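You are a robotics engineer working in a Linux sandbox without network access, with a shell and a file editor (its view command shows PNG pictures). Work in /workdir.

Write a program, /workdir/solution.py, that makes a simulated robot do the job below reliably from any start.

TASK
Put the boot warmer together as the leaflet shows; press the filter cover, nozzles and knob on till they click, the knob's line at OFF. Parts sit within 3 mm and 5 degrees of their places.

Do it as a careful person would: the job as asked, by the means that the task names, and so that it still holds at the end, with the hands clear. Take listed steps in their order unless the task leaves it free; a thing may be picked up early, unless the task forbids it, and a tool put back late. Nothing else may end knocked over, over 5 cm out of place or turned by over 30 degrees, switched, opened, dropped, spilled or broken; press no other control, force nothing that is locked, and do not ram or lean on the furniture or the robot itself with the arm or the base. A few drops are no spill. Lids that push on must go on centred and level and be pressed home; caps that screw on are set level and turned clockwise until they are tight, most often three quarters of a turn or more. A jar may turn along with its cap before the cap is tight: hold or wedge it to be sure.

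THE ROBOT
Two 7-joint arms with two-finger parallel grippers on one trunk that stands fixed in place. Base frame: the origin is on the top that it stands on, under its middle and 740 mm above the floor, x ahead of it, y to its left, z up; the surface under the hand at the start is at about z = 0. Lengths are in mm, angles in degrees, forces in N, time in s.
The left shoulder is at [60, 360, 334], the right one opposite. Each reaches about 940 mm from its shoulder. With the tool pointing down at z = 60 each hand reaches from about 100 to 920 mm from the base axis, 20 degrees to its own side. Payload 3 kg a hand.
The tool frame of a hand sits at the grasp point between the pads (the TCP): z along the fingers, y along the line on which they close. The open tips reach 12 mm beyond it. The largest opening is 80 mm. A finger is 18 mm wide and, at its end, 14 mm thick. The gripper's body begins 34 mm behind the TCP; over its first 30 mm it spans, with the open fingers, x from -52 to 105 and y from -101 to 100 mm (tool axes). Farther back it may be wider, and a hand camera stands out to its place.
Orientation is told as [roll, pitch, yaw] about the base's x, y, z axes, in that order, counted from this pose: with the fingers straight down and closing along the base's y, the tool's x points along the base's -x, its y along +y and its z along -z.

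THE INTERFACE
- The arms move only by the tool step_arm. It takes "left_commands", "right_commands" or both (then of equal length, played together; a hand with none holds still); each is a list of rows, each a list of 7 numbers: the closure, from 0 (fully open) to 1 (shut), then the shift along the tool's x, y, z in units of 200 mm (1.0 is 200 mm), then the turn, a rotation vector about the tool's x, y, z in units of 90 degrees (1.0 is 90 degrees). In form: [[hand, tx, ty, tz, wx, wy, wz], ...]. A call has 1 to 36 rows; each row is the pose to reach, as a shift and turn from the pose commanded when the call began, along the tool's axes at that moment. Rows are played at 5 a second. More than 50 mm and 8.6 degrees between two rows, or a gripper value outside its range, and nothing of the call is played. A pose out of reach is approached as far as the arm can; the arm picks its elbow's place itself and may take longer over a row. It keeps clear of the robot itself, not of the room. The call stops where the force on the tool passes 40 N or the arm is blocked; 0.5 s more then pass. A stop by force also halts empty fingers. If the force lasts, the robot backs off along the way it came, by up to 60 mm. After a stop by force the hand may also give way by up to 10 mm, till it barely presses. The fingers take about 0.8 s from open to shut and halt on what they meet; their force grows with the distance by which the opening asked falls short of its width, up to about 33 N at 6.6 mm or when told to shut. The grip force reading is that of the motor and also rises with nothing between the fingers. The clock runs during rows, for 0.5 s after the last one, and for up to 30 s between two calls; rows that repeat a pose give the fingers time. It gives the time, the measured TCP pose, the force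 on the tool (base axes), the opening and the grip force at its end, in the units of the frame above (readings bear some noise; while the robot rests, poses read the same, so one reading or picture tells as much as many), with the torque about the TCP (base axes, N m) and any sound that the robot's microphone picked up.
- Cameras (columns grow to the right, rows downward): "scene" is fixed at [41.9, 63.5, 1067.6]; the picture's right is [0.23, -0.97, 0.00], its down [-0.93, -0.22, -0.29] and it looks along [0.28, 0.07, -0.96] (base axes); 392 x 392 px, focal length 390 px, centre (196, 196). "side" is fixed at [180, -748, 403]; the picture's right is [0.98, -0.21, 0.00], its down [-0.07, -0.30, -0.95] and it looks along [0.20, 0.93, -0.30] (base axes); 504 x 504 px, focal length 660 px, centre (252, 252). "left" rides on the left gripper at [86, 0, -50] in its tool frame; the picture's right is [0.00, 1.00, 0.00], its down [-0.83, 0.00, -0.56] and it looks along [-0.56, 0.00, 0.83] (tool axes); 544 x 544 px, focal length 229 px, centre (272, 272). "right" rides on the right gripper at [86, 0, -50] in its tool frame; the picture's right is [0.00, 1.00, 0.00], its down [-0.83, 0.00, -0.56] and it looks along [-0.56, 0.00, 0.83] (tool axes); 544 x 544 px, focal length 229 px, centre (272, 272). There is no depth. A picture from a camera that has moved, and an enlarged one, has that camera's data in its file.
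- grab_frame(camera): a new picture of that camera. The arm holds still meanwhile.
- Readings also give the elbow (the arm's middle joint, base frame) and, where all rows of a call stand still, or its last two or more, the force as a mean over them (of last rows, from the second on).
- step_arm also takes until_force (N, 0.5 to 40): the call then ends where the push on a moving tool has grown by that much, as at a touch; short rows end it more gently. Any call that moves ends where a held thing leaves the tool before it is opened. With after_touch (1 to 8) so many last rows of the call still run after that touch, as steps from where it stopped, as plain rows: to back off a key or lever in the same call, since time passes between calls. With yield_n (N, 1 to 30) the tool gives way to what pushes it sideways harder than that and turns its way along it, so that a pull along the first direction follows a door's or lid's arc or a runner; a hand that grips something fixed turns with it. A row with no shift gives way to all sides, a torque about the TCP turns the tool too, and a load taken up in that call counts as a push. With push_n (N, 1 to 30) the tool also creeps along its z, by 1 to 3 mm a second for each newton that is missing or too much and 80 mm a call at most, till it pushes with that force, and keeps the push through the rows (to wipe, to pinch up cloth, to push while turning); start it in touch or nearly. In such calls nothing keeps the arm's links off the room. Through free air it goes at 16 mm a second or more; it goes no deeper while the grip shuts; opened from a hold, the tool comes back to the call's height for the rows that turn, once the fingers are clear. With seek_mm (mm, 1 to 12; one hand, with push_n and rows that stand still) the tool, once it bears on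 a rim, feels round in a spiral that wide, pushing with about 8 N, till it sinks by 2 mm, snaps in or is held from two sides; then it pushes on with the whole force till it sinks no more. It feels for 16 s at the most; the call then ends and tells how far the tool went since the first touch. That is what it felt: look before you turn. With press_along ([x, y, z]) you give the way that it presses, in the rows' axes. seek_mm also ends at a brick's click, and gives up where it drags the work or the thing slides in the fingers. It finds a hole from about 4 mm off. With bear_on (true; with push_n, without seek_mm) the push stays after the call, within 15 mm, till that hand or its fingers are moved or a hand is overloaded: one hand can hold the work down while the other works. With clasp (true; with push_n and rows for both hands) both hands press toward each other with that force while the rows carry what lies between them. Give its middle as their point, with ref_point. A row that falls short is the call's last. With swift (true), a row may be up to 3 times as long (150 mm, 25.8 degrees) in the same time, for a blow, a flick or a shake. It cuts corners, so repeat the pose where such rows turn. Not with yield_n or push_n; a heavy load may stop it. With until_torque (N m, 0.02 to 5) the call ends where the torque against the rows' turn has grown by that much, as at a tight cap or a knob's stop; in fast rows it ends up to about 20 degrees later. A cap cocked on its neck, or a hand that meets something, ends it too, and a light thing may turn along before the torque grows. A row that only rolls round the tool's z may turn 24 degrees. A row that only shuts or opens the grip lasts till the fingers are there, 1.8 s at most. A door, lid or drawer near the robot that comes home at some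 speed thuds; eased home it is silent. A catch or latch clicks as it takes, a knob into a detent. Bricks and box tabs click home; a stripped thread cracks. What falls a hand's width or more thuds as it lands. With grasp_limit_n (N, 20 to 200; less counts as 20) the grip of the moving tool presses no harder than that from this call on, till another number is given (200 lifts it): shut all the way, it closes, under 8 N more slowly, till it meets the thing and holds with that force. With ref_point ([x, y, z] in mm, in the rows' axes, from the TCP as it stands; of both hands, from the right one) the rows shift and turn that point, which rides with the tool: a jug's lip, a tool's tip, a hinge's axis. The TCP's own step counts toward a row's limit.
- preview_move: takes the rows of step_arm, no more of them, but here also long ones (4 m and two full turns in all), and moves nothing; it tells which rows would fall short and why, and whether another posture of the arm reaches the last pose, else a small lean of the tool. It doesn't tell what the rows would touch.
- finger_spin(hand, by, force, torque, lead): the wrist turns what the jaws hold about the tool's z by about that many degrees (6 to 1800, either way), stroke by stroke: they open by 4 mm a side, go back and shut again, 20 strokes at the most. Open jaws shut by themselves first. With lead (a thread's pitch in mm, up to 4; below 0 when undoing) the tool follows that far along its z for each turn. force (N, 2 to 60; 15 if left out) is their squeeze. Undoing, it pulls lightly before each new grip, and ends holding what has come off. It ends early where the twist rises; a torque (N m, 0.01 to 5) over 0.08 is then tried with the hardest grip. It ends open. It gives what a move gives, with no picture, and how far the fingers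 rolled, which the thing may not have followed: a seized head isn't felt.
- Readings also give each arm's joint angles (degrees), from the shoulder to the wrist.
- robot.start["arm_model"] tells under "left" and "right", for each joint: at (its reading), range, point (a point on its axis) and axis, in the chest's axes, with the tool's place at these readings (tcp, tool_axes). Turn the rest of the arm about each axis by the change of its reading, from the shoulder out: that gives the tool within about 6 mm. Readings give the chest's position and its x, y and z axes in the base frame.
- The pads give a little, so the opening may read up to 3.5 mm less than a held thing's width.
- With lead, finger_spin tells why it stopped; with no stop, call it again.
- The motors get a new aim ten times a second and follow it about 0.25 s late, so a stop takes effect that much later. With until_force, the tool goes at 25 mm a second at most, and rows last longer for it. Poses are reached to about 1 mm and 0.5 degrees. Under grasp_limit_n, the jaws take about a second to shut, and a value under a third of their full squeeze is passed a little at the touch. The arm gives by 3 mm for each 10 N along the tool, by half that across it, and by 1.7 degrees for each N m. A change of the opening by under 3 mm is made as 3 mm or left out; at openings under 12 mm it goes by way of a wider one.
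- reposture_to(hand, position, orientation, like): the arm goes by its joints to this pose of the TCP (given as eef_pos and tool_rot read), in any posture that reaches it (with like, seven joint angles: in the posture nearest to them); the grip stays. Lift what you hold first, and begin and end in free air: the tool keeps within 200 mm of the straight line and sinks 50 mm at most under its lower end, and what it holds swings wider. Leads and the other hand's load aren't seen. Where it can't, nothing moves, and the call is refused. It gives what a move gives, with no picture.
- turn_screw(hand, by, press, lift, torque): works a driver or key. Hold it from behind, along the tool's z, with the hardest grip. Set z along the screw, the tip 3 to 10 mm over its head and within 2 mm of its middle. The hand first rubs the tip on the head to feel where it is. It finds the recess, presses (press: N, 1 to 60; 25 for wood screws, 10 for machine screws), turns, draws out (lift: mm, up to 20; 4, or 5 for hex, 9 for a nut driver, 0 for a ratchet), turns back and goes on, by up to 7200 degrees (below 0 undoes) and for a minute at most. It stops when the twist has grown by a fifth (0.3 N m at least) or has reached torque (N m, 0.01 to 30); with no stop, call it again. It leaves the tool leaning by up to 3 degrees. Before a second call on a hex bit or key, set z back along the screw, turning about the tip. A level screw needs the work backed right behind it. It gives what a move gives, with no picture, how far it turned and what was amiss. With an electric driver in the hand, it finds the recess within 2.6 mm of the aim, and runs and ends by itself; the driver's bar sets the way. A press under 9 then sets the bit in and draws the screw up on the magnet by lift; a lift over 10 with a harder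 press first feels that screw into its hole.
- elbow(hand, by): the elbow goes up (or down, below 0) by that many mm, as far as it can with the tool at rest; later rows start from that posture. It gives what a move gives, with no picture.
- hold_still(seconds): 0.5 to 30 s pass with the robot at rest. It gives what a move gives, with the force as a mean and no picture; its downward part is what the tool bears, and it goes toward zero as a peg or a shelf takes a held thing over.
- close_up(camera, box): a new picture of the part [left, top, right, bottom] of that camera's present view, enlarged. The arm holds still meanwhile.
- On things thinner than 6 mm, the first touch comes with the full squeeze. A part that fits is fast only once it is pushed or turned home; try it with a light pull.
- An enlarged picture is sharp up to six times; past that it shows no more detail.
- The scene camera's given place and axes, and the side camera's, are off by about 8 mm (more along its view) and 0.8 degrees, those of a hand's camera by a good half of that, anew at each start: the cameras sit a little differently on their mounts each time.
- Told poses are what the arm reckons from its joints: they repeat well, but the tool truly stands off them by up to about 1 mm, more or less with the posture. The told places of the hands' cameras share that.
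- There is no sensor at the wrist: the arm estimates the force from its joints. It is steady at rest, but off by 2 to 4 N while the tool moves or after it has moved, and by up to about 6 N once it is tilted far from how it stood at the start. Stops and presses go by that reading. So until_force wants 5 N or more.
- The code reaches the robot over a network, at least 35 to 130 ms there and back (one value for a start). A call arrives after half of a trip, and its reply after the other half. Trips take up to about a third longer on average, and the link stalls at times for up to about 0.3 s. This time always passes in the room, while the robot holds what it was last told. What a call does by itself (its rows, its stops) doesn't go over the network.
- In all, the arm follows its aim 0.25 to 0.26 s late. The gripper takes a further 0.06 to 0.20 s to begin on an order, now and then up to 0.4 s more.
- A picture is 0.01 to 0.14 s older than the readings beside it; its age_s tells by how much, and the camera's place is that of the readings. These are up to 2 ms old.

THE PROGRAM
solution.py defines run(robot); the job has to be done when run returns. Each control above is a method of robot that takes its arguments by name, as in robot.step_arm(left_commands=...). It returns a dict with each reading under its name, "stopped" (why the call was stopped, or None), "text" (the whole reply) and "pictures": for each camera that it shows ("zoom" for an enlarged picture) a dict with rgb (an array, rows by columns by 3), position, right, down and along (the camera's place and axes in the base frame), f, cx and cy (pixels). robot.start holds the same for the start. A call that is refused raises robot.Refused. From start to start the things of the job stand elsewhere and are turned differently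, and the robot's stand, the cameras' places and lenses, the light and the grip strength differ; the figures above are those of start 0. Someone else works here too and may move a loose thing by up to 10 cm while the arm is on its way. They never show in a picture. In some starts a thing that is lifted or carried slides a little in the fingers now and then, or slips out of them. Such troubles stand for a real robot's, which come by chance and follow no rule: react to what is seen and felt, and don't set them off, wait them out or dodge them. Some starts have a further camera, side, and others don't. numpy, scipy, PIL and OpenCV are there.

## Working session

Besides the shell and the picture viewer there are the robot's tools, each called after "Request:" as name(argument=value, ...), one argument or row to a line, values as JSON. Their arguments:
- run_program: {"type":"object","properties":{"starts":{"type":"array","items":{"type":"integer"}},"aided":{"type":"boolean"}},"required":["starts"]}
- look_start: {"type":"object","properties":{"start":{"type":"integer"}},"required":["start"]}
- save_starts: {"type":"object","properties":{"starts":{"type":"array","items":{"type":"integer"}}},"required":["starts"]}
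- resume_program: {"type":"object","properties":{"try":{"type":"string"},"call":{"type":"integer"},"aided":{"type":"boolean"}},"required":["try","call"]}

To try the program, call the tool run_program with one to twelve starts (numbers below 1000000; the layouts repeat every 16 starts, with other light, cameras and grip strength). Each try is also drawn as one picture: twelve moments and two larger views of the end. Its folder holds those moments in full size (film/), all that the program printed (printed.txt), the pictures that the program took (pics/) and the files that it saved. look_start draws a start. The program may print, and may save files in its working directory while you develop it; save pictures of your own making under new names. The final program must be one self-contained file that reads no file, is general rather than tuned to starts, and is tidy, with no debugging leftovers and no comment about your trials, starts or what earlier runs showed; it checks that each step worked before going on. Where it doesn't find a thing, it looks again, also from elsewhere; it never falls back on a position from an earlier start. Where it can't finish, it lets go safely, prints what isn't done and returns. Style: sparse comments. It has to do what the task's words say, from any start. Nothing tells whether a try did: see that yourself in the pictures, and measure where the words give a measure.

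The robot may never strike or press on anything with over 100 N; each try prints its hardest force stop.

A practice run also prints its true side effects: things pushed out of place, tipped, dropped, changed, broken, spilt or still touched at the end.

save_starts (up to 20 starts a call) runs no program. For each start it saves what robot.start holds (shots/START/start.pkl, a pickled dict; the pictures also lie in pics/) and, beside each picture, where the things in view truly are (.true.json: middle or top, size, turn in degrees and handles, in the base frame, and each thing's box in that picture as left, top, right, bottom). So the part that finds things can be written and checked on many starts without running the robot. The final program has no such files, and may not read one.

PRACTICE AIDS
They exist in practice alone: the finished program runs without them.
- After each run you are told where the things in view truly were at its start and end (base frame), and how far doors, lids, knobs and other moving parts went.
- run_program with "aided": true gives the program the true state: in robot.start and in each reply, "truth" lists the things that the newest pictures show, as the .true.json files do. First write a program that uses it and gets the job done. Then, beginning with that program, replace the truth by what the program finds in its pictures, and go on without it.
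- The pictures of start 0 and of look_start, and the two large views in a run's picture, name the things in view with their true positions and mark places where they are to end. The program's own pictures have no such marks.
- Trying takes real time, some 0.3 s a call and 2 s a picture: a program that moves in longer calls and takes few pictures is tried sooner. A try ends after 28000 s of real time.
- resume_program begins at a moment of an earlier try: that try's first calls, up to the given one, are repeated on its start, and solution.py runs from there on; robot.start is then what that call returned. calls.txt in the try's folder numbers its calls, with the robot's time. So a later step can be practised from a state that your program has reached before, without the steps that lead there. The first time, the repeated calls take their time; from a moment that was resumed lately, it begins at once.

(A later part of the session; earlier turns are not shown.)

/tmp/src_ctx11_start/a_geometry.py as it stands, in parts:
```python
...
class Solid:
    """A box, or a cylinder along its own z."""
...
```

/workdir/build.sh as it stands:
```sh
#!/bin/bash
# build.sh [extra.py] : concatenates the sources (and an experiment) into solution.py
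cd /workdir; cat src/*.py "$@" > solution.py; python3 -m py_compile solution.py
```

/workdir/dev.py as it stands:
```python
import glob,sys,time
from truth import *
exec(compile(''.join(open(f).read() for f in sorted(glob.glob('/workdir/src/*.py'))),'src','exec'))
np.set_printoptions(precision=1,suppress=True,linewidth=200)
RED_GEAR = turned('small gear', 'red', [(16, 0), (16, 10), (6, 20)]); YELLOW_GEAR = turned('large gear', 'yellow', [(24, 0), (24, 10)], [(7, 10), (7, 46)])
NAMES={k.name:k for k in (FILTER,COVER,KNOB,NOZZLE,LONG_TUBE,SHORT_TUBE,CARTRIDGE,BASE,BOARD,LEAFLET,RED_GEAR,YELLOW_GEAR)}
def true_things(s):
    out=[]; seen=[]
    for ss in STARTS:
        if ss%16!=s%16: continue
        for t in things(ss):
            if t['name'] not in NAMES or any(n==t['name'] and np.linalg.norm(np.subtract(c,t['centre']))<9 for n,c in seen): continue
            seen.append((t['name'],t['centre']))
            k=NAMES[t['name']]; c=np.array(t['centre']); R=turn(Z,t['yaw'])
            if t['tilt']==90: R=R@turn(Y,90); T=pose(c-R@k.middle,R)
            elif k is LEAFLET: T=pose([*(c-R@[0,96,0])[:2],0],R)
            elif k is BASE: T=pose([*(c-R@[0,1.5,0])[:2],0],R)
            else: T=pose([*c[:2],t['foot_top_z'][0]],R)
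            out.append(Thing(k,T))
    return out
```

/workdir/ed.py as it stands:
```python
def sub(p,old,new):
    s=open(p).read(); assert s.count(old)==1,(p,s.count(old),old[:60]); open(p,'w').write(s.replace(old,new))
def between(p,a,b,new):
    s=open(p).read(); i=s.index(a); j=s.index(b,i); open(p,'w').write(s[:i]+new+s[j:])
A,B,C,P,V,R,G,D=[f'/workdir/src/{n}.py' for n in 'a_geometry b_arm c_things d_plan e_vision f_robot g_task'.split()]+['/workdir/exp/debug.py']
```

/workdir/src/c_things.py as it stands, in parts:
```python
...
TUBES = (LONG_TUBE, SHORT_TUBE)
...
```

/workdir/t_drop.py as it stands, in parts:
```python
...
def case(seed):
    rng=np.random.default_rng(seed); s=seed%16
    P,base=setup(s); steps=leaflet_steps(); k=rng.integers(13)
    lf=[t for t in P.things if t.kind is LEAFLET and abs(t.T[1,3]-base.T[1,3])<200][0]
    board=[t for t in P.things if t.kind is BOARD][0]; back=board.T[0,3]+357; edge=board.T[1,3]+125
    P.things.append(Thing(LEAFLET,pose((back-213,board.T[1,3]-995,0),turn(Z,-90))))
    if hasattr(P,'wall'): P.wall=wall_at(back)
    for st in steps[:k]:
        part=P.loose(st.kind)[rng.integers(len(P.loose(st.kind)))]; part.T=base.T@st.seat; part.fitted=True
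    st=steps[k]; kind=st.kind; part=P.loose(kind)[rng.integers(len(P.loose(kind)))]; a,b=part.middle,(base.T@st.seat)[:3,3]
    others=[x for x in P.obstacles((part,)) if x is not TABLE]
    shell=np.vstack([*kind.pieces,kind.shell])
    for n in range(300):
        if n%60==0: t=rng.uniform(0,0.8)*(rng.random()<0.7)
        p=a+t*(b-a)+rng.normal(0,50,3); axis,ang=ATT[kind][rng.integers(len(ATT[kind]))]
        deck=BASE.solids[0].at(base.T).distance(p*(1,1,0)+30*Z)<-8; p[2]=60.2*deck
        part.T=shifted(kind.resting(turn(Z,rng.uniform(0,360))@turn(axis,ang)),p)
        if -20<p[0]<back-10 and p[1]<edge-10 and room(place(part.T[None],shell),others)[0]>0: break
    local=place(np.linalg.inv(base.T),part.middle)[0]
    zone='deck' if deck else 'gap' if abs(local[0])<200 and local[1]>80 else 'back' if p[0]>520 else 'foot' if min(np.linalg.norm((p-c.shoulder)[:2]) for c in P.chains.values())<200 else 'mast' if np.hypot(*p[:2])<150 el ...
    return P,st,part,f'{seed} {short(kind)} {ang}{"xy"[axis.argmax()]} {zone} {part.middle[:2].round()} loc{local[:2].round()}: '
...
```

```bash
cd /workdir && export OMP_NUM_THREADS=1; grep -h NONE /tmp/d0[ab].txt | sort -n | cut -c1-150; python3 - <<'E'
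from ed import *
sub('/workdir/t_drop.py',"    if hasattr(P,'wall'): P.wall=wall_at(back)\n","    P.unseen=[Solid((min(back,736)+10,-1500,0),(900,1500,1500))]\n")
sub('/workdir/t_plan.py',"edge-45","edge-65")
E
S=$(grep -h NONE /tmp/d0[ab].txt | sort -n | cut -d' ' -f1); echo $S > /tmp/none_seeds
(python3 t_drop.py $(echo $S | cut -d' ' -f1-15) > /tmp/d1a.txt 2>&1 &) ; (python3 t_drop.py $(echo $S | cut -d' ' -f16-) > /tmp/d1b.txt 2>&1 &) ; sleep 500; cat /tmp/d1[ab].txt | cut -c1-200
```

```text
0 nozz 90x gap [494. -50.] loc[189. 127.]: NONE 6 s
1 tube 90x foot [235. 316.] loc[-201. -122.]: RAKE [ -0. -77.] | NONE 48 s
5 tube 90x deck [397. 323.] loc[-93.  33.]: NONE 8 s
6 tube 90x gap [471. 485.] loc[-85. 126.]: NONE 8 s
15 nozz 90x deck [447.  39.] loc[98. 71.]: NONE 9 s
18 nozz 90x gap [480. 205.] loc[ 10. 121.]: NONE 8 s
22 nozz 90x foot [233. 318.] loc[  74. -118.]: NONE 8 s
25 tube 90x deck [286. 436.] loc[-121.  -71.]: NONE 13 s
26 nozz 172x gap [464. 284.] loc[ 31. 105.]: NONE 24 s
28 tube 90x other [229.  -3.] loc[  46. -113.]: NONE 7 s
33 nozz 90x deck [355.  48.] loc[67. -2.]: NONE 9 s
43 tube 90x gap [457. 164.] loc[ 41. 109.]: NONE 6 s
58 tube 90x foot [141. 437.] loc[-122. -218.]: RAKE [ 30. -30.] | NONE 67 s
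65 cart 90x other [243. 166.] loc[ -51. -114.]: NONE 6 s
68 tube 90x deck [370. 387.] loc[-154.   -2.]: NONE 8 s
70 tube 90x gap [477. 574.] loc[-173.  135.]: NONE 7 s
72 nozz 0x deck [422.  42.] loc[81. 17.]: NONE 32 s
75 tube 90x gap [463. 203.] loc[  2. 113.]: NONE 8 s
80 nozz 90x deck [365.  46.] loc[89.  1.]: NONE 9 s
84 tube 90x foot [247. 396.] loc[-161. -125.]: NONE 10 s
93 nozz 90x gap [491. 117.] loc[ -2. 133.]: NONE 9 s
95 tube 90x other [269. 105.] loc[  20. -102.]: NONE 7 s
99 nozz 90x gap [443.  73.] loc[ 57. 117.]: NONE 9 s
118 tube 90x deck [413. 475.] loc[-77.  68.]: move tube | move nozz | move nozz | SLIDE | NONE 35 s
119 tube 90x gap [481. 155.] loc[-40. 123.]: NONE 8 s
122 nozz 90x deck [373. 221.] loc[94. 15.]: NONE 9 s
135 tube 90x other [461. 332.] loc[-217.  103.]: move tube | NONE 23 s
139 tube 90x gap [465. 248.] loc[-42. 112.]: NONE 7 s
145 tube 90x gap [460. 185.] loc[-70. 102.]: NONE 8 s
161 nozz 90x gap [494.  28.] loc[ 87. 137.]: NONE 8 s
0 nozz 90x gap [494. -50.] loc[189. 127.]: NONE 9 s
1 tube 90x foot [235. 316.] loc[-201. -122.]: RAKE [ -0. -77.] | NONE 75 s
5 tube 90x deck [397. 323.] loc[-93.  33.]: NONE 18 s
6 tube 90x gap [471. 485.] loc[-85. 126.]: NONE 15 s
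15 nozz 90x deck [447.  39.] loc[98. 71.]: NONE 15 s
18 nozz 90x gap [480. 205.] loc[ 10. 121.]: NONE 14 s
22 nozz 90x foot [233. 318.] loc[  74. -118.]: NONE 13 s
25 tube 90x deck [286. 436.] loc[-121.  -71.]: NONE 28 s
26 nozz 172x gap [464. 284.] loc[ 31. 105.]: NONE 48 s
28 tube 90x other [229.  -3.] loc[  46. -113.]: NONE 17 s
33 nozz 90x deck [355.  48.] loc[67. -2.]: NONE 15 s
43 tube 90x gap [457. 164.] loc[ 41. 109.]: NONE 15 s
58 tube 90x foot [141. 437.] loc[-122. -218.]: RAKE [ 30. -30.] | NONE 92 s
65 cart 90x other [243. 166.] loc[ -51. -114.]: EASY 0 s
68 tube 90x deck [370. 387.] loc[-154.   -2.]: EASY 1 s
70 tube 90x gap [477. 574.] loc[-173.  135.]: NONE 15 s
72 nozz 0x deck [422.  42.] loc[81. 17.]: NONE 39 s
75 tube 90x gap [463. 203.] loc[  2. 113.]: NONE 16 s
80 nozz 90x deck [365.  46.] loc[89.  1.]: NONE 13 s
84 tube 90x foot [247. 396.] loc[-161. -125.]: NONE 24 s
93 nozz 90x gap [491. 117.] loc[ -2. 133.]: EASY 1 s
95 tube 90x other [269. 105.] loc[  20. -102.]: NONE 15 s
99 nozz 90x gap [443.  73.] loc[ 57. 117.]: NONE 14 s
118 tube 90x deck [413. 475.] loc[-77.  68.]: EASY 1 s
119 tube 90x gap [481. 155.] loc[-40. 123.]: NONE 15 s
122 nozz 90x deck [373. 221.] loc[94. 15.]: NONE 15 s
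135 tube 90x other [461. 332.] loc[-217.  103.]: move tube | NONE 39 s
139 tube 90x gap [465. 248.] loc[-42. 112.]: NONE 15 s
145 tube 90x gap [460. 185.] loc[-70. 102.]: NONE 17 s
161 nozz 90x gap [494.  28.] loc[ 87. 137.]: NONE 13 s
```

```bash
cd /workdir && for d in runs/0[2-4]*; do [ -f $d/debug.txt ] && grep -n "slipped" $d/debug.txt | grep -v PRINT | while IFS=: read n rest; do echo "$d $(head -$n $d/debug.txt | grep '^==' | tail -1 | cut -c1-90) || $(head -$n $d/debug.txt | grep '^  #' | tail -1 | cut -c1-50) || $rest" | cut -c6-230; tail -n +$n $d/debug.txt | grep -m1 -E "INSPECT|^==" | cut -c1-110; done; done | tail -90
```

```text
034_start33 == #148 charcoal cartridge long tube [271.9 324.4  80. ] ASIDE [140. 120.   0.] right tilt ||   #158 t241.2 step r {'grasp_limit_n': 200} [272.9 || TROUBLE #159 the long tube has slipped out of the hand
== #216 charcoal cartridge long tube [271.4 323.8  80. ] ASIDE [140. 120.   0.] right tilt 15 z 144 cost 4 5 s
034_start33 == #148 charcoal cartridge long tube [271.9 324.4  80. ] ASIDE [140. 120.   0.] right tilt ||   #158 t241.2 step r {'grasp_limit_n': 200} [272.9 || #159 the long tube has slipped out of the hand
== #216 charcoal cartridge long tube [271.4 323.8  80. ] ASIDE [140. 120.   0.] right tilt 15 z 144 cost 4 5 s
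034_start39 == #159 charcoal cartridge charcoal cartridge [250.5 421.4  21. ] FIT left tilt 45 z 42 co ||   #176 t259.4 step l  [251.  426.6  97. ] F [ 1.3  || TROUBLE #178 the charcoal cartridge has slipped out of the hand
== #240 charcoal cartridge charcoal cartridge [286.  454.4  21. ] FIT left tilt 30 z 43 cost 15 3 s
034_start39 == #159 charcoal cartridge charcoal cartridge [250.5 421.4  21. ] FIT left tilt 45 z 42 co ||   #176 t259.4 step l  [251.  426.6  97. ] F [ 1.3  || #178 the charcoal cartridge has slipped out of the hand
== #240 charcoal cartridge charcoal cartridge [286.  454.4  21. ] FIT left tilt 30 z 43 cost 15 3 s
035_start39 == #125 charcoal cartridge charcoal cartridge [480.3 205.4  21. ] FIT right tilt 15 z 35 c ||   #139 t193.1 step r {'grasp_limit_n': 200} [481.5 || TROUBLE #140 the charcoal cartridge has slipped out of the hand
== #207 charcoal cartridge charcoal cartridge [482.  202.7  21. ] FIT left tilt 15 z 35 cost 18 3 s
035_start39 == #125 charcoal cartridge charcoal cartridge [480.3 205.4  21. ] FIT right tilt 15 z 35 c ||   #139 t193.1 step r {'grasp_limit_n': 200} [481.5 || #140 the charcoal cartridge has slipped out of the hand
== #207 charcoal cartridge charcoal cartridge [482.  202.7  21. ] FIT left tilt 15 z 35 cost 18 3 s
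035_start39 == #345 long tube long tube [ 520.6 -240.3   80. ] FIT right tilt 0 z 144 cost 1 1 s ||   #354 t493.1 step r {'grasp_limit_n': 200} [ 520. || TROUBLE #355 the long tube has slipped out of the hand
== #417 long tube long tube [ 520.3 -242.4   80. ] FIT left tilt 0 z 144 cost 2 1 s
035_start39 == #345 long tube long tube [ 520.6 -240.3   80. ] FIT right tilt 0 z 144 cost 1 1 s ||   #354 t493.1 step r {'grasp_limit_n': 200} [ 520. || #355 the long tube has slipped out of the hand
== #417 long tube long tube [ 520.3 -242.4   80. ] FIT left tilt 0 z 144 cost 2 1 s
035_start42 == #388 short tube short tube [600.6 -59.7  50. ] FIT right tilt 0 z 84 cost 2 1 s ||   #404 t617.0 step r {'grasp_limit_n': 200} [603.2 || TROUBLE #405 the short tube has slipped out of the hand
== #473 short tube short tube [603.1 -61.4  50. ] FIT right tilt 0 z 84 cost 1 1 s
035_start42 == #388 short tube short tube [600.6 -59.7  50. ] FIT right tilt 0 z 84 cost 2 1 s ||   #404 t617.0 step r {'grasp_limit_n': 200} [603.2 || #405 the short tube has slipped out of the hand
== #473 short tube short tube [603.1 -61.4  50. ] FIT right tilt 0 z 84 cost 1 1 s
035_start54 == #312 short tube short tube [406.2 647.1  50. ] FIT left tilt 0 z 84 cost 2 1 s ||   #323 t457.3 step l {'grasp_limit_n': 200} [407.3 || TROUBLE #324 the short tube has slipped out of the hand
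== #381 short tube short tube [402.6 648.1  50. ] FIT left tilt 0 z 84 cost 3 1 s
035_start54 == #312 short tube short tube [406.2 647.1  50. ] FIT left tilt 0 z 84 cost 2 1 s ||   #323 t457.3 step l {'grasp_limit_n': 200} [407.3 || #324 the short tube has slipped out of the hand
== #381 short tube short tube [402.6 648.1  50. ] FIT left tilt 0 z 84 cost 3 1 s
037_start59 == #206 charcoal cartridge charcoal cartridge [267.2 474.7  21. ] FIT left tilt 30 z 43 co ||   #217 t367.3 step l {'grasp_limit_n': 200} [269.4 || TROUBLE #218 the charcoal cartridge has slipped out of the hand
== #275 charcoal cartridge charcoal cartridge [270.  476.8  21. ] FIT left tilt 30 z 43 cost 14 3 s
037_start59 == #206 charcoal cartridge charcoal cartridge [267.2 474.7  21. ] FIT left tilt 30 z 43 co ||   #217 t367.3 step l {'grasp_limit_n': 200} [269.4 || #218 the charcoal cartridge has slipped out of the hand
== #275 charcoal cartridge charcoal cartridge [270.  476.8  21. ] FIT left tilt 30 z 43 cost 14 3 s
037_start62 == #387 long tube long tube [233.3 411.1  80. ] FIT right tilt -15 z 144 cost 8 3 s ||   #401 t677.3 step r {'grasp_limit_n': 200} [233.3 || TROUBLE #402 the long tube has slipped out of the hand
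== #462 long tube long tube [232.8 411.1  80. ] FIT right tilt -15 z 144 cost 8 2 s
037_start62 == #387 long tube long tube [233.3 411.1  80. ] FIT right tilt -15 z 144 cost 8 3 s ||   #401 t677.3 step r {'grasp_limit_n': 200} [233.3 || #402 the long tube has slipped out of the hand
== #462 long tube long tube [232.8 411.1  80. ] FIT right tilt -15 z 144 cost 8 2 s
037_start63 == #144 charcoal cartridge charcoal cartridge [568.3 338.9  21. ] FIT left tilt -15 z 35 c ||   #162 t270.6 step l  [568.3 339.4  90.3] F [-1.2  || TROUBLE #164 the charcoal cartridge has slipped out of the hand
== #216 charcoal cartridge charcoal cartridge [535.9 317.2  21. ] FIT left tilt -15 z 35 cost 21 0 s
037_start63 == #144 charcoal cartridge charcoal cartridge [568.3 338.9  21. ] FIT left tilt -15 z 35 c ||   #162 t270.6 step l  [568.3 339.4  90.3] F [-1.2  || #164 the charcoal cartridge has slipped out of the hand
== #216 charcoal cartridge charcoal cartridge [535.9 317.2  21. ] FIT left tilt -15 z 35 cost 21 0 s
038_start3  ||   #73 t100.3 step l  [453.1 253.1  90.1] F [ 0.4 - || TROUBLE #76 the charcoal cartridge has slipped out of the hand
038_start3  ||   #73 t100.3 step l  [453.1 253.1  90.1] F [ 0.4 - || #76 the charcoal cartridge has slipped out of the hand
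038_start3  ||   #85 t120.1 step l {'grasp_limit_n': 200} [289.9  || TROUBLE #86 the timer knob has slipped out of the hand
038_start3  ||   #85 t120.1 step l {'grasp_limit_n': 200} [289.9  || #86 the timer knob has slipped out of the hand
038_start3  ||   #212 t313.6 step r {'grasp_limit_n': 200} [132.2 || TROUBLE #213 the short tube has slipped out of the hand
038_start3  ||   #212 t313.6 step r {'grasp_limit_n': 200} [132.2 || #213 the short tube has slipped out of the hand
041_start3  ||   #74 t101.6 step l {'grasp_limit_n': 200} [164.3  || TROUBLE #75 the filter cover has slipped out of the hand
  INSPECT #173 long tube [256.4 335.2  89.2] -> [256.  336.9  81.5] tilt 0 share 0.82 3 views 0.85
041_start3  ||   #74 t101.6 step l {'grasp_limit_n': 200} [164.3  || #75 the filter cover has slipped out of the hand
  INSPECT #173 long tube [256.4 335.2  89.2] -> [256.  336.9  81.5] tilt 0 share 0.82 3 views 0.85
041_start3  ||   #92 t129.6 step r {'grasp_limit_n': 200} [254.6  || TROUBLE #93 the long tube has slipped out of the hand
  INSPECT #173 long tube [256.4 335.2  89.2] -> [256.  336.9  81.5] tilt 0 share 0.82 3 views 0.85
041_start3  ||   #92 t129.6 step r {'grasp_limit_n': 200} [254.6  || #93 the long tube has slipped out of the hand
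  INSPECT #173 long tube [256.4 335.2  89.2] -> [256.  336.9  81.5] tilt 0 share 0.82 3 views 0.85
042_start68 == #212 timer knob timer knob [150.2  65.8  10. ] FIT right tilt 0 z 17 cost 9 4 s ||   #226 t327.8 step r  [150.4  65.   71.9] F [ 0.   || TROUBLE #230 the timer knob has slipped out of the hand
  INSPECT #300 timer knob [232.3  -3.8  12.7] -> [232.1  -3.6  11.9] tilt 176 share 0.87 3 views 1.0
042_start68 == #212 timer knob timer knob [150.2  65.8  10. ] FIT right tilt 0 z 17 cost 9 4 s ||   #226 t327.8 step r  [150.4  65.   71.9] F [ 0.   || #230 the timer knob has slipped out of the hand
  INSPECT #300 timer knob [232.3  -3.8  12.7] -> [232.1  -3.6  11.9] tilt 176 share 0.87 3 views 1.0
042_start68 == #397 timer knob timer knob [ 399.7 -104.2   15. ] ASIDE [ 400. -120.    0.] tip 37 righ ||   #409 t571.8 step r {'grasp_limit_n': 200} [398.8 || TROUBLE #410 the timer knob has slipped out of the hand
  INSPECT #482 timer knob [ 399.  -104.9   18.8] -> [ 398.6 -104.4   15. ] tilt 90 share 0.97 3 views 0.99
042_start68 == #397 timer knob timer knob [ 399.7 -104.2   15. ] ASIDE [ 400. -120.    0.] tip 37 righ ||   #409 t571.8 step r {'grasp_limit_n': 200} [398.8 || #410 the timer knob has slipped out of the hand
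  INSPECT #482 timer knob [ 399.  -104.9   18.8] -> [ 398.6 -104.4   15. ] tilt 90 share 0.97 3 views 0.99
042_start72 == #442 nozzle nozzle [ 362.5 -102.2   21. ] FIT right tilt 0 z 32 cost 8 3 s ||   #456 t657.1 step r  [ 363.4 -103.    86.5] F [ 0 || TROUBLE #461 the nozzle has slipped out of the hand
  INSPECT #536 nozzle [404.5 174.6  88. ] -> [403.6 174.3  83.7] tilt 166 share 0.83 3 views 0.98
042_start72 == #442 nozzle nozzle [ 362.5 -102.2   21. ] FIT right tilt 0 z 32 cost 8 3 s ||   #456 t657.1 step r  [ 363.4 -103.    86.5] F [ 0 || #461 the nozzle has slipped out of the hand
  INSPECT #536 nozzle [404.5 174.6  88. ] -> [403.6 174.3  83.7] tilt 166 share 0.83 3 views 0.98
044_start101 == #151 filter cover filter cover [149.7 157.3  14. ] FIT right tilt 0 z 21 cost 5 2 s ||   #160 t246.7 step r {'grasp_limit_n': 200} [150.5 || TROUBLE #161 the filter cover has slipped out of the hand
  INSPECT #237 filter cover [153.8 151.5  24.2] -> [153.7 154.5  14. ] tilt 0 share 0.94 3 views 0.72
044_start101 == #151 filter cover filter cover [149.7 157.3  14. ] FIT right tilt 0 z 21 cost 5 2 s ||   #160 t246.7 step r {'grasp_limit_n': 200} [150.5 || #161 the filter cover has slipped out of the hand
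  INSPECT #237 filter cover [153.8 151.5  24.2] -> [153.7 154.5  14. ] tilt 0 share 0.94 3 views 0.72
044_start105 == #146 charcoal cartridge charcoal cartridge [488.9 675.   21. ] FIT left tilt 15 z 35 co ||   #163 t243.4 step l {'grasp_limit_n': 200} [489.9 || TROUBLE #164 the charcoal cartridge has slipped out of the hand
  INSPECT #244 charcoal cartridge [496.3 677.7  22.6] -> [494.7 678.1  21.7] tilt 1 share 0.75 3 views 0.9
044_start105 == #146 charcoal cartridge charcoal cartridge [488.9 675.   21. ] FIT left tilt 15 z 35 co ||   #163 t243.4 step l {'grasp_limit_n': 200} [489.9 || #164 the charcoal cartridge has slipped out of the hand
  INSPECT #244 charcoal cartridge [496.3 677.7  22.6] -> [494.7 678.1  21.7] tilt 1 share 0.75 3 views 0.9
044_start106 == #343 long tube long tube [600.3 -60.3  80. ] FIT left tilt 0 z 144 cost 2 3 s ||   #357 t558.9 step l {'grasp_limit_n': 200} [600.5 || TROUBLE #358 the long tube has slipped out of the hand
  INSPECT #440 long tube [672.   31.7  17.6] -> [684.5  43.8  16. ] tilt 90 share 0.78 3 views 0.95
044_start106 == #343 long tube long tube [600.3 -60.3  80. ] FIT left tilt 0 z 144 cost 2 3 s ||   #357 t558.9 step l {'grasp_limit_n': 200} [600.5 || #358 the long tube has slipped out of the hand
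  INSPECT #440 long tube [672.   31.7  17.6] -> [684.5  43.8  16. ] tilt 90 share 0.78 3 views 0.95
044_start109 == #69 air filter air filter [218.3 106.5  12. ] FIT right tilt 0 z 28 cost 11 5 s ||   #84 t121.9 step r  [218.1 106.3  82.3] F [ 2.9 - || TROUBLE #86 the air filter has slipped out of the hand
  INSPECT #157 air filter [253.  114.5  18.1] -> [253.9 115.   12. ] tilt 0 share 0.98 3 views 1.0
044_start109 == #69 air filter air filter [218.3 106.5  12. ] FIT right tilt 0 z 28 cost 11 5 s ||   #84 t121.9 step r  [218.1 106.3  82.3] F [ 2.9 - || #86 the air filter has slipped out of the hand
  INSPECT #157 air filter [253.  114.5  18.1] -> [253.9 115.   12. ] tilt 0 share 0.98 3 views 1.0
044_start109 == #369 long tube long tube [456.3 414.7  80. ] FIT left tilt 0 z 144 cost 1 1 s ||   #378 t551.8 step l {'grasp_limit_n': 200} [456.1 || TROUBLE #379 the long tube has slipped out of the hand
  INSPECT #455 long tube [456.9 416.   97.9] -> [456.8 415.9  80. ] tilt 0 share 0.86 3 views 0.97
044_start109 == #369 long tube long tube [456.3 414.7  80. ] FIT left tilt 0 z 144 cost 1 1 s ||   #378 t551.8 step l {'grasp_limit_n': 200} [456.1 || #379 the long tube has slipped out of the hand
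  INSPECT #455 long tube [456.9 416.   97.9] -> [456.8 415.9  80. ] tilt 0 share 0.86 3 views 0.97
044_start111 == #149 charcoal cartridge charcoal cartridge [570.  340.1  21. ] FIT left tilt -15 z 35 c ||   #166 t227.4 step l {'grasp_limit_n': 200} [568.9 || TROUBLE #167 the charcoal cartridge has slipped out of the hand
  INSPECT #239 charcoal cartridge [624.4 323.7   9.1] -> [622.3 324.2   9. ] tilt 90 share 0.72 3 views 0.89
044_start111 == #149 charcoal cartridge charcoal cartridge [570.  340.1  21. ] FIT left tilt -15 z 35 c ||   #166 t227.4 step l {'grasp_limit_n': 200} [568.9 || #167 the charcoal cartridge has slipped out of the hand
  INSPECT #239 charcoal cartridge [624.4 323.7   9.1] -> [622.3 324.2   9. ] tilt 90 share 0.72 3 views 0.89
```

```bash
cd /workdir && export OMP_NUM_THREADS=1; python3 - <<'E'
from ed import *
sub('/workdir/t_drop.py',"t=rng.uniform(0,0.8)*(rng.random()<0.7)","t=rng.uniform(0,0.8)*(rng.random()<(0.7 if seed<1000 else 0.15))")
sub('/workdir/t_drop.py',"p=a+t*(b-a)+rng.normal(0,50,3)","p=a+t*(b-a)+rng.normal(0,50 if seed<1000 else 70 if kind in TUBES else 40,3)")
E
(timeout 1100 python3 t_drop.py $(seq 1000 1119) > /tmp/d2a.txt 2>&1 &) ; (timeout 1100 python3 t_drop.py $(seq 1120 1239) > /tmp/d2b.txt 2>&1 &) ; sleep 570; cat /tmp/d2[ab].txt | wc -l; grep -hc EASY /tmp/d2[ab].txt; grep -hE "NONE|LOOP" /tmp/d2[ab].txt | cut -c1-200
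```

```text
115
45
50
1015 tube 90x gap [504. 262.] loc[-147.  146.]: NONE 25 s
1021 cart 90x foot [152. 310.] loc[-195. -207.]: move tube | move tube | NONE 192 s
1026 tube 90x foot [221. 263.] loc[ -48. -137.]: NONE 18 s
1039 tube 90x foot [151. 314.] loc[-197. -206.]: NONE 55 s
1044 cart 90x deck [430. 230.] loc[ 2. 60.]: SLIDE | SLIDE | SLIDE | move tube | SLIDE | SLIDE | SLIDE | SLIDE | SLIDE | LOOP 46 s
1125 tube 90x foot [163. 416.] loc[-178. -205.]: NONE 70 s
1132 nozz 0x gap [443.  28.] loc[ 37. 103.]: NONE 36 s
1170 tube 90x gap [487. 318.] loc[-103.  128.]: NONE 21 s
1172 nozz 90x deck [366. 125.] loc[108.  -2.]: NONE 14 s
1176 tube 90x other [303. 135.] loc[  -9. -103.]: NONE 15 s
```

```bash
cd /workdir && export OMP_NUM_THREADS=1; pkill -f t_drop.py; (python3 t_plan.py 0 1 2 3 4 5 6 7 > /tmp/pa.txt 2>&1 &) ; python3 t_plan.py 8 9 10 11 12 13 14 15 > /tmp/pb.txt 2>&1; sleep 20; cat /tmp/p[ab].txt | cut -c1-700
```

```text
== 0: filt r0.0 c13 | cove r0.0 c6 | cart r0.0 c11 | cart r0.0 c14 | knob l15.0 c16 | tube l0.0 c3 | tube l45.0 c9 | tube r0.0 c2 | tube l0.0 c2 | nozz l0.0 c3 | nozz l0.0 c3 | nozz r0.0 c6 | nozz r0.0 c5 |  49
== 1: filt l15.0 c9 | cove l15.0 c7 | cart r0.0 c11 | tube ASIDE[272. 324.][140. 115.] r15.0 c5 | tube ASIDE[205. 487.][560. 435.] l45.0 c10 | tube ASIDE[379. 412.][ 260. -285.] l15.0 c4 | cart l52.5 c35 | knob l0.0 c8 | tube l0.0 c1 | tube r15.0 c6 | tube l0.0 c4 | tube l0.0 c1 | nozz l0.0 c3 | nozz r0.0 c4 | nozz r0.0 c3 | nozz r0.0 c8 |  61
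== 2: filt r30.0 c12 | cove r0.0 c8 | cart l30.0 c16 | tube ASIDE[277. 420.][140. 155.] r-15.0 c7 | cart l45.0 c16 | knob l0.0 c8 | tube l0.0 c2 | tube ASIDE[184. 357.][180. 535.] l52.5 c26 | tube r15.0 c5 | tube l15.0 c7 | tube l30.0 c9 | nozz l0.0 c3 | nozz l0.0 c3 | nozz r0.0 c4 | nozz l15.0 c7 |  66
== 3: filt r15.0 c11 | cove r0.0 c7 | cart r0.0 c10 | tube ASIDE[342. 489.][560. 432.] l15.0 c4 | cart l60.0 c23 | knob l0.0 c13 | tube r0.0 c3 | tube l60.0 c19 | tube l0.0 c3 | tube r0.0 c6 | nozz r0.0 c3 | nozz r0.0 c3 | nozz l0.0 c4 | nozz l0.0 c5 |  43
== 4: filt r0.0 c14 | cove r0.0 c5 | cart l30.0 c14 | tube ASIDE[352. 582.][ 140. -107.] l0.0 c4 | cart l30.0 c14 | knob r0.0 c10 | tube l0.0 c2 | tube l60.0 c18 | tube r0.0 c10 | tube r30.0 c9 | nozz r0.0 c3 | nozz l0.0 c4 | nozz r0.0 c7 | nozz r-15.0 c7 |  76
== 5: cart ASIDE[483. 369.][ 400. -149.] l0.0 c13 | SLIDE [ 45.4 -12.2] [39. 10.] r c6 True | filt ASIDE[186. 305.][180.  -9.] r-30.0 c23 | filt r0.0 c8 | cove r0.0 c6 | cart r0.0 c5 | cart l45.0 c20 | knob r0.0 c8 | tube l30.0 c9 | tube l60.0 c20 | tube l0.0 c2 | tube r-15.0 c7 | nozz r0.0 c3 | nozz r0.0 c3 | nozz r0.0 c3 | nozz l0.0 c4 |  60
== 6: filt l30.0 c15 | cove r-15.0 c13 | cart l30.0 c13 | cart l30.0 c16 | knob r0.0 c6 | tube l0.0 c1 | tube l45.0 c12 | tube l15.0 c3 | tube l0.0 c2 | nozz r0.0 c4 | nozz r0.0 c3 | nozz l15.0 c10 | nozz l30.0 c10 |  58
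== 8: filt r15.0 c11 | cove r0.0 c4 | cart l0.0 c10 | tube ASIDE[233. 189.][ 560. -236.] r0.0 c4 | cart r-15.0 c20 | knob l0.0 c6 | tube l0.0 c2 | tube r0.0 c3 | tube l30.0 c7 | tube r-15.0 c7 | nozz r0.0 c3 | nozz l0.0 c4 | nozz l0.0 c3 | nozz r0.0 c8 |  46
== 9: SLIDE [ 51.2 -13.7] [43. 12.] l c7 True | filt r30.0 c18 | cove r-15.0 c13 | cart l0.0 c8 | cart l-15.0 c14 | knob r0.0 c7 | tube l0.0 c1 | tube l45.0 c10 | tube l30.0 c7 | tube l75.0 c23 | nozz r0.0 c4 | nozz r0.0 c5 | nozz r-15.0 c8 | nozz l30.0 c11 |  72
== 10: tube ASIDE[478. 373.][620. -25.] l0.0 c2 | SLIDE [ 51.2 -13.7] [43. 12.] l c7 True | filt ASIDE[207. 335.][260.  15.] l45.0 c24 | filt r0.0 c7 | cove r0.0 c5 | cart l45.0 c22 | tube ASIDE[162. 541.][200. -85.] l30.0 c9 | tube ASIDE[206. 617.][560. 635.] l15.0 c7 | cart l52.5 c25 | knob r0.0 c8 | tube l0.0 c2 | tube l60.0 c19 | tube r0.0 c2 | tube l0.0 c2 | nozz l0.0 c3 | nozz r0.0 c4 | nozz r-15.0 c10 | nozz l30.0 c9 |  102
== 11: tube ASIDE[485. 182.][ 580. -129.] r0.0 c1 | SLIDE [ 51.2 -13.7] [44. 11.] r c5 True | filt r-15.0 c13 | cove r0.0 c5 | cart r0.0 c10 | tube ASIDE[329. 491.][140. 131.] l30.0 c9 | cart l30.0 c14 | knob l0.0 c7 | tube l0.0 c1 | tube r15.0 c5 | tube l0.0 c3 | tube l15.0 c10 | nozz l0.0 c3 | nozz l0.0 c3 | nozz l0.0 c4 | nozz l15.0 c6 |  53
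== 12: filt r30.0 c15 | cove l0.0 c7 | cart r-15.0 c16 | cart l45.0 c22 | knob l0.0 c6 | tube r0.0 c2 | tube r-15.0 c8 | tube l0.0 c4 | tube l45.0 c15 | nozz l0.0 c3 | nozz l0.0 c4 | nozz r0.0 c6 | nozz r0.0 c4 |  44
== 13: filt r15.0 c11 | cove l0.0 c7 | cart l22.5 c24 | SLIDE [ 43.4 -30.4] [39. 13.] l c5 True | tube ASIDE[192. 251.][ 520. -225.] r0.0 c5 | cart ASIDE[203. 347.][160.  75.] r-30.0 c22 | cart r0.0 c7 | knob l0.0 c6 | tube l0.0 c1 | tube r0.0 c1 | tube l15.0 c4 | tube r90.0 c33 | nozz l0.0 c4 | nozz l0.0 c3 | nozz r0.0 c4 | nozz r-15.0 c14 |  46
== 14: filt r0.0 c7 | cove r0.0 c5 | cart r0.0 c6 | cart r15.0 c13 | knob r0.0 c7 | tube l0.0 c1 | tube r-15.0 c8 | tube l30.0 c6 | tube r45.0 c15 | nozz r0.0 c3 | nozz l0.0 c4 | nozz l0.0 c3 | nozz r0.0 c7 |  35
== 15: filt r0.0 c15 | cove r0.0 c5 | cart r0.0 c12 | cart l-15.0 c20 | knob l0.0 c5 | tube r0.0 c2 | tube r-15.0 c7 | tube l0.0 c4 | tube l30.0 c9 | nozz l0.0 c3 | nozz l0.0 c3 | nozz l0.0 c3 | nozz r0.0 c4 |  34
```

```bash
cd /workdir && tail -1 /tmp/pa.txt | cut -c1-500; ./build.sh exp/debug.py
```

```text
== 6: filt l30.0 c15 | cove r-15.0 c13 | cart l30.0 c13 | cart l30.0 c16 | knob r0.0 c6 | tube l0.0 c1 | tube l45.0 c12 | tube l15.0 c3 | tube l0.0 c2 | nozz r0.0 c4 | nozz r0.0 c3 | nozz l15.0 c10 | nozz l30.0 c10 |  58
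```

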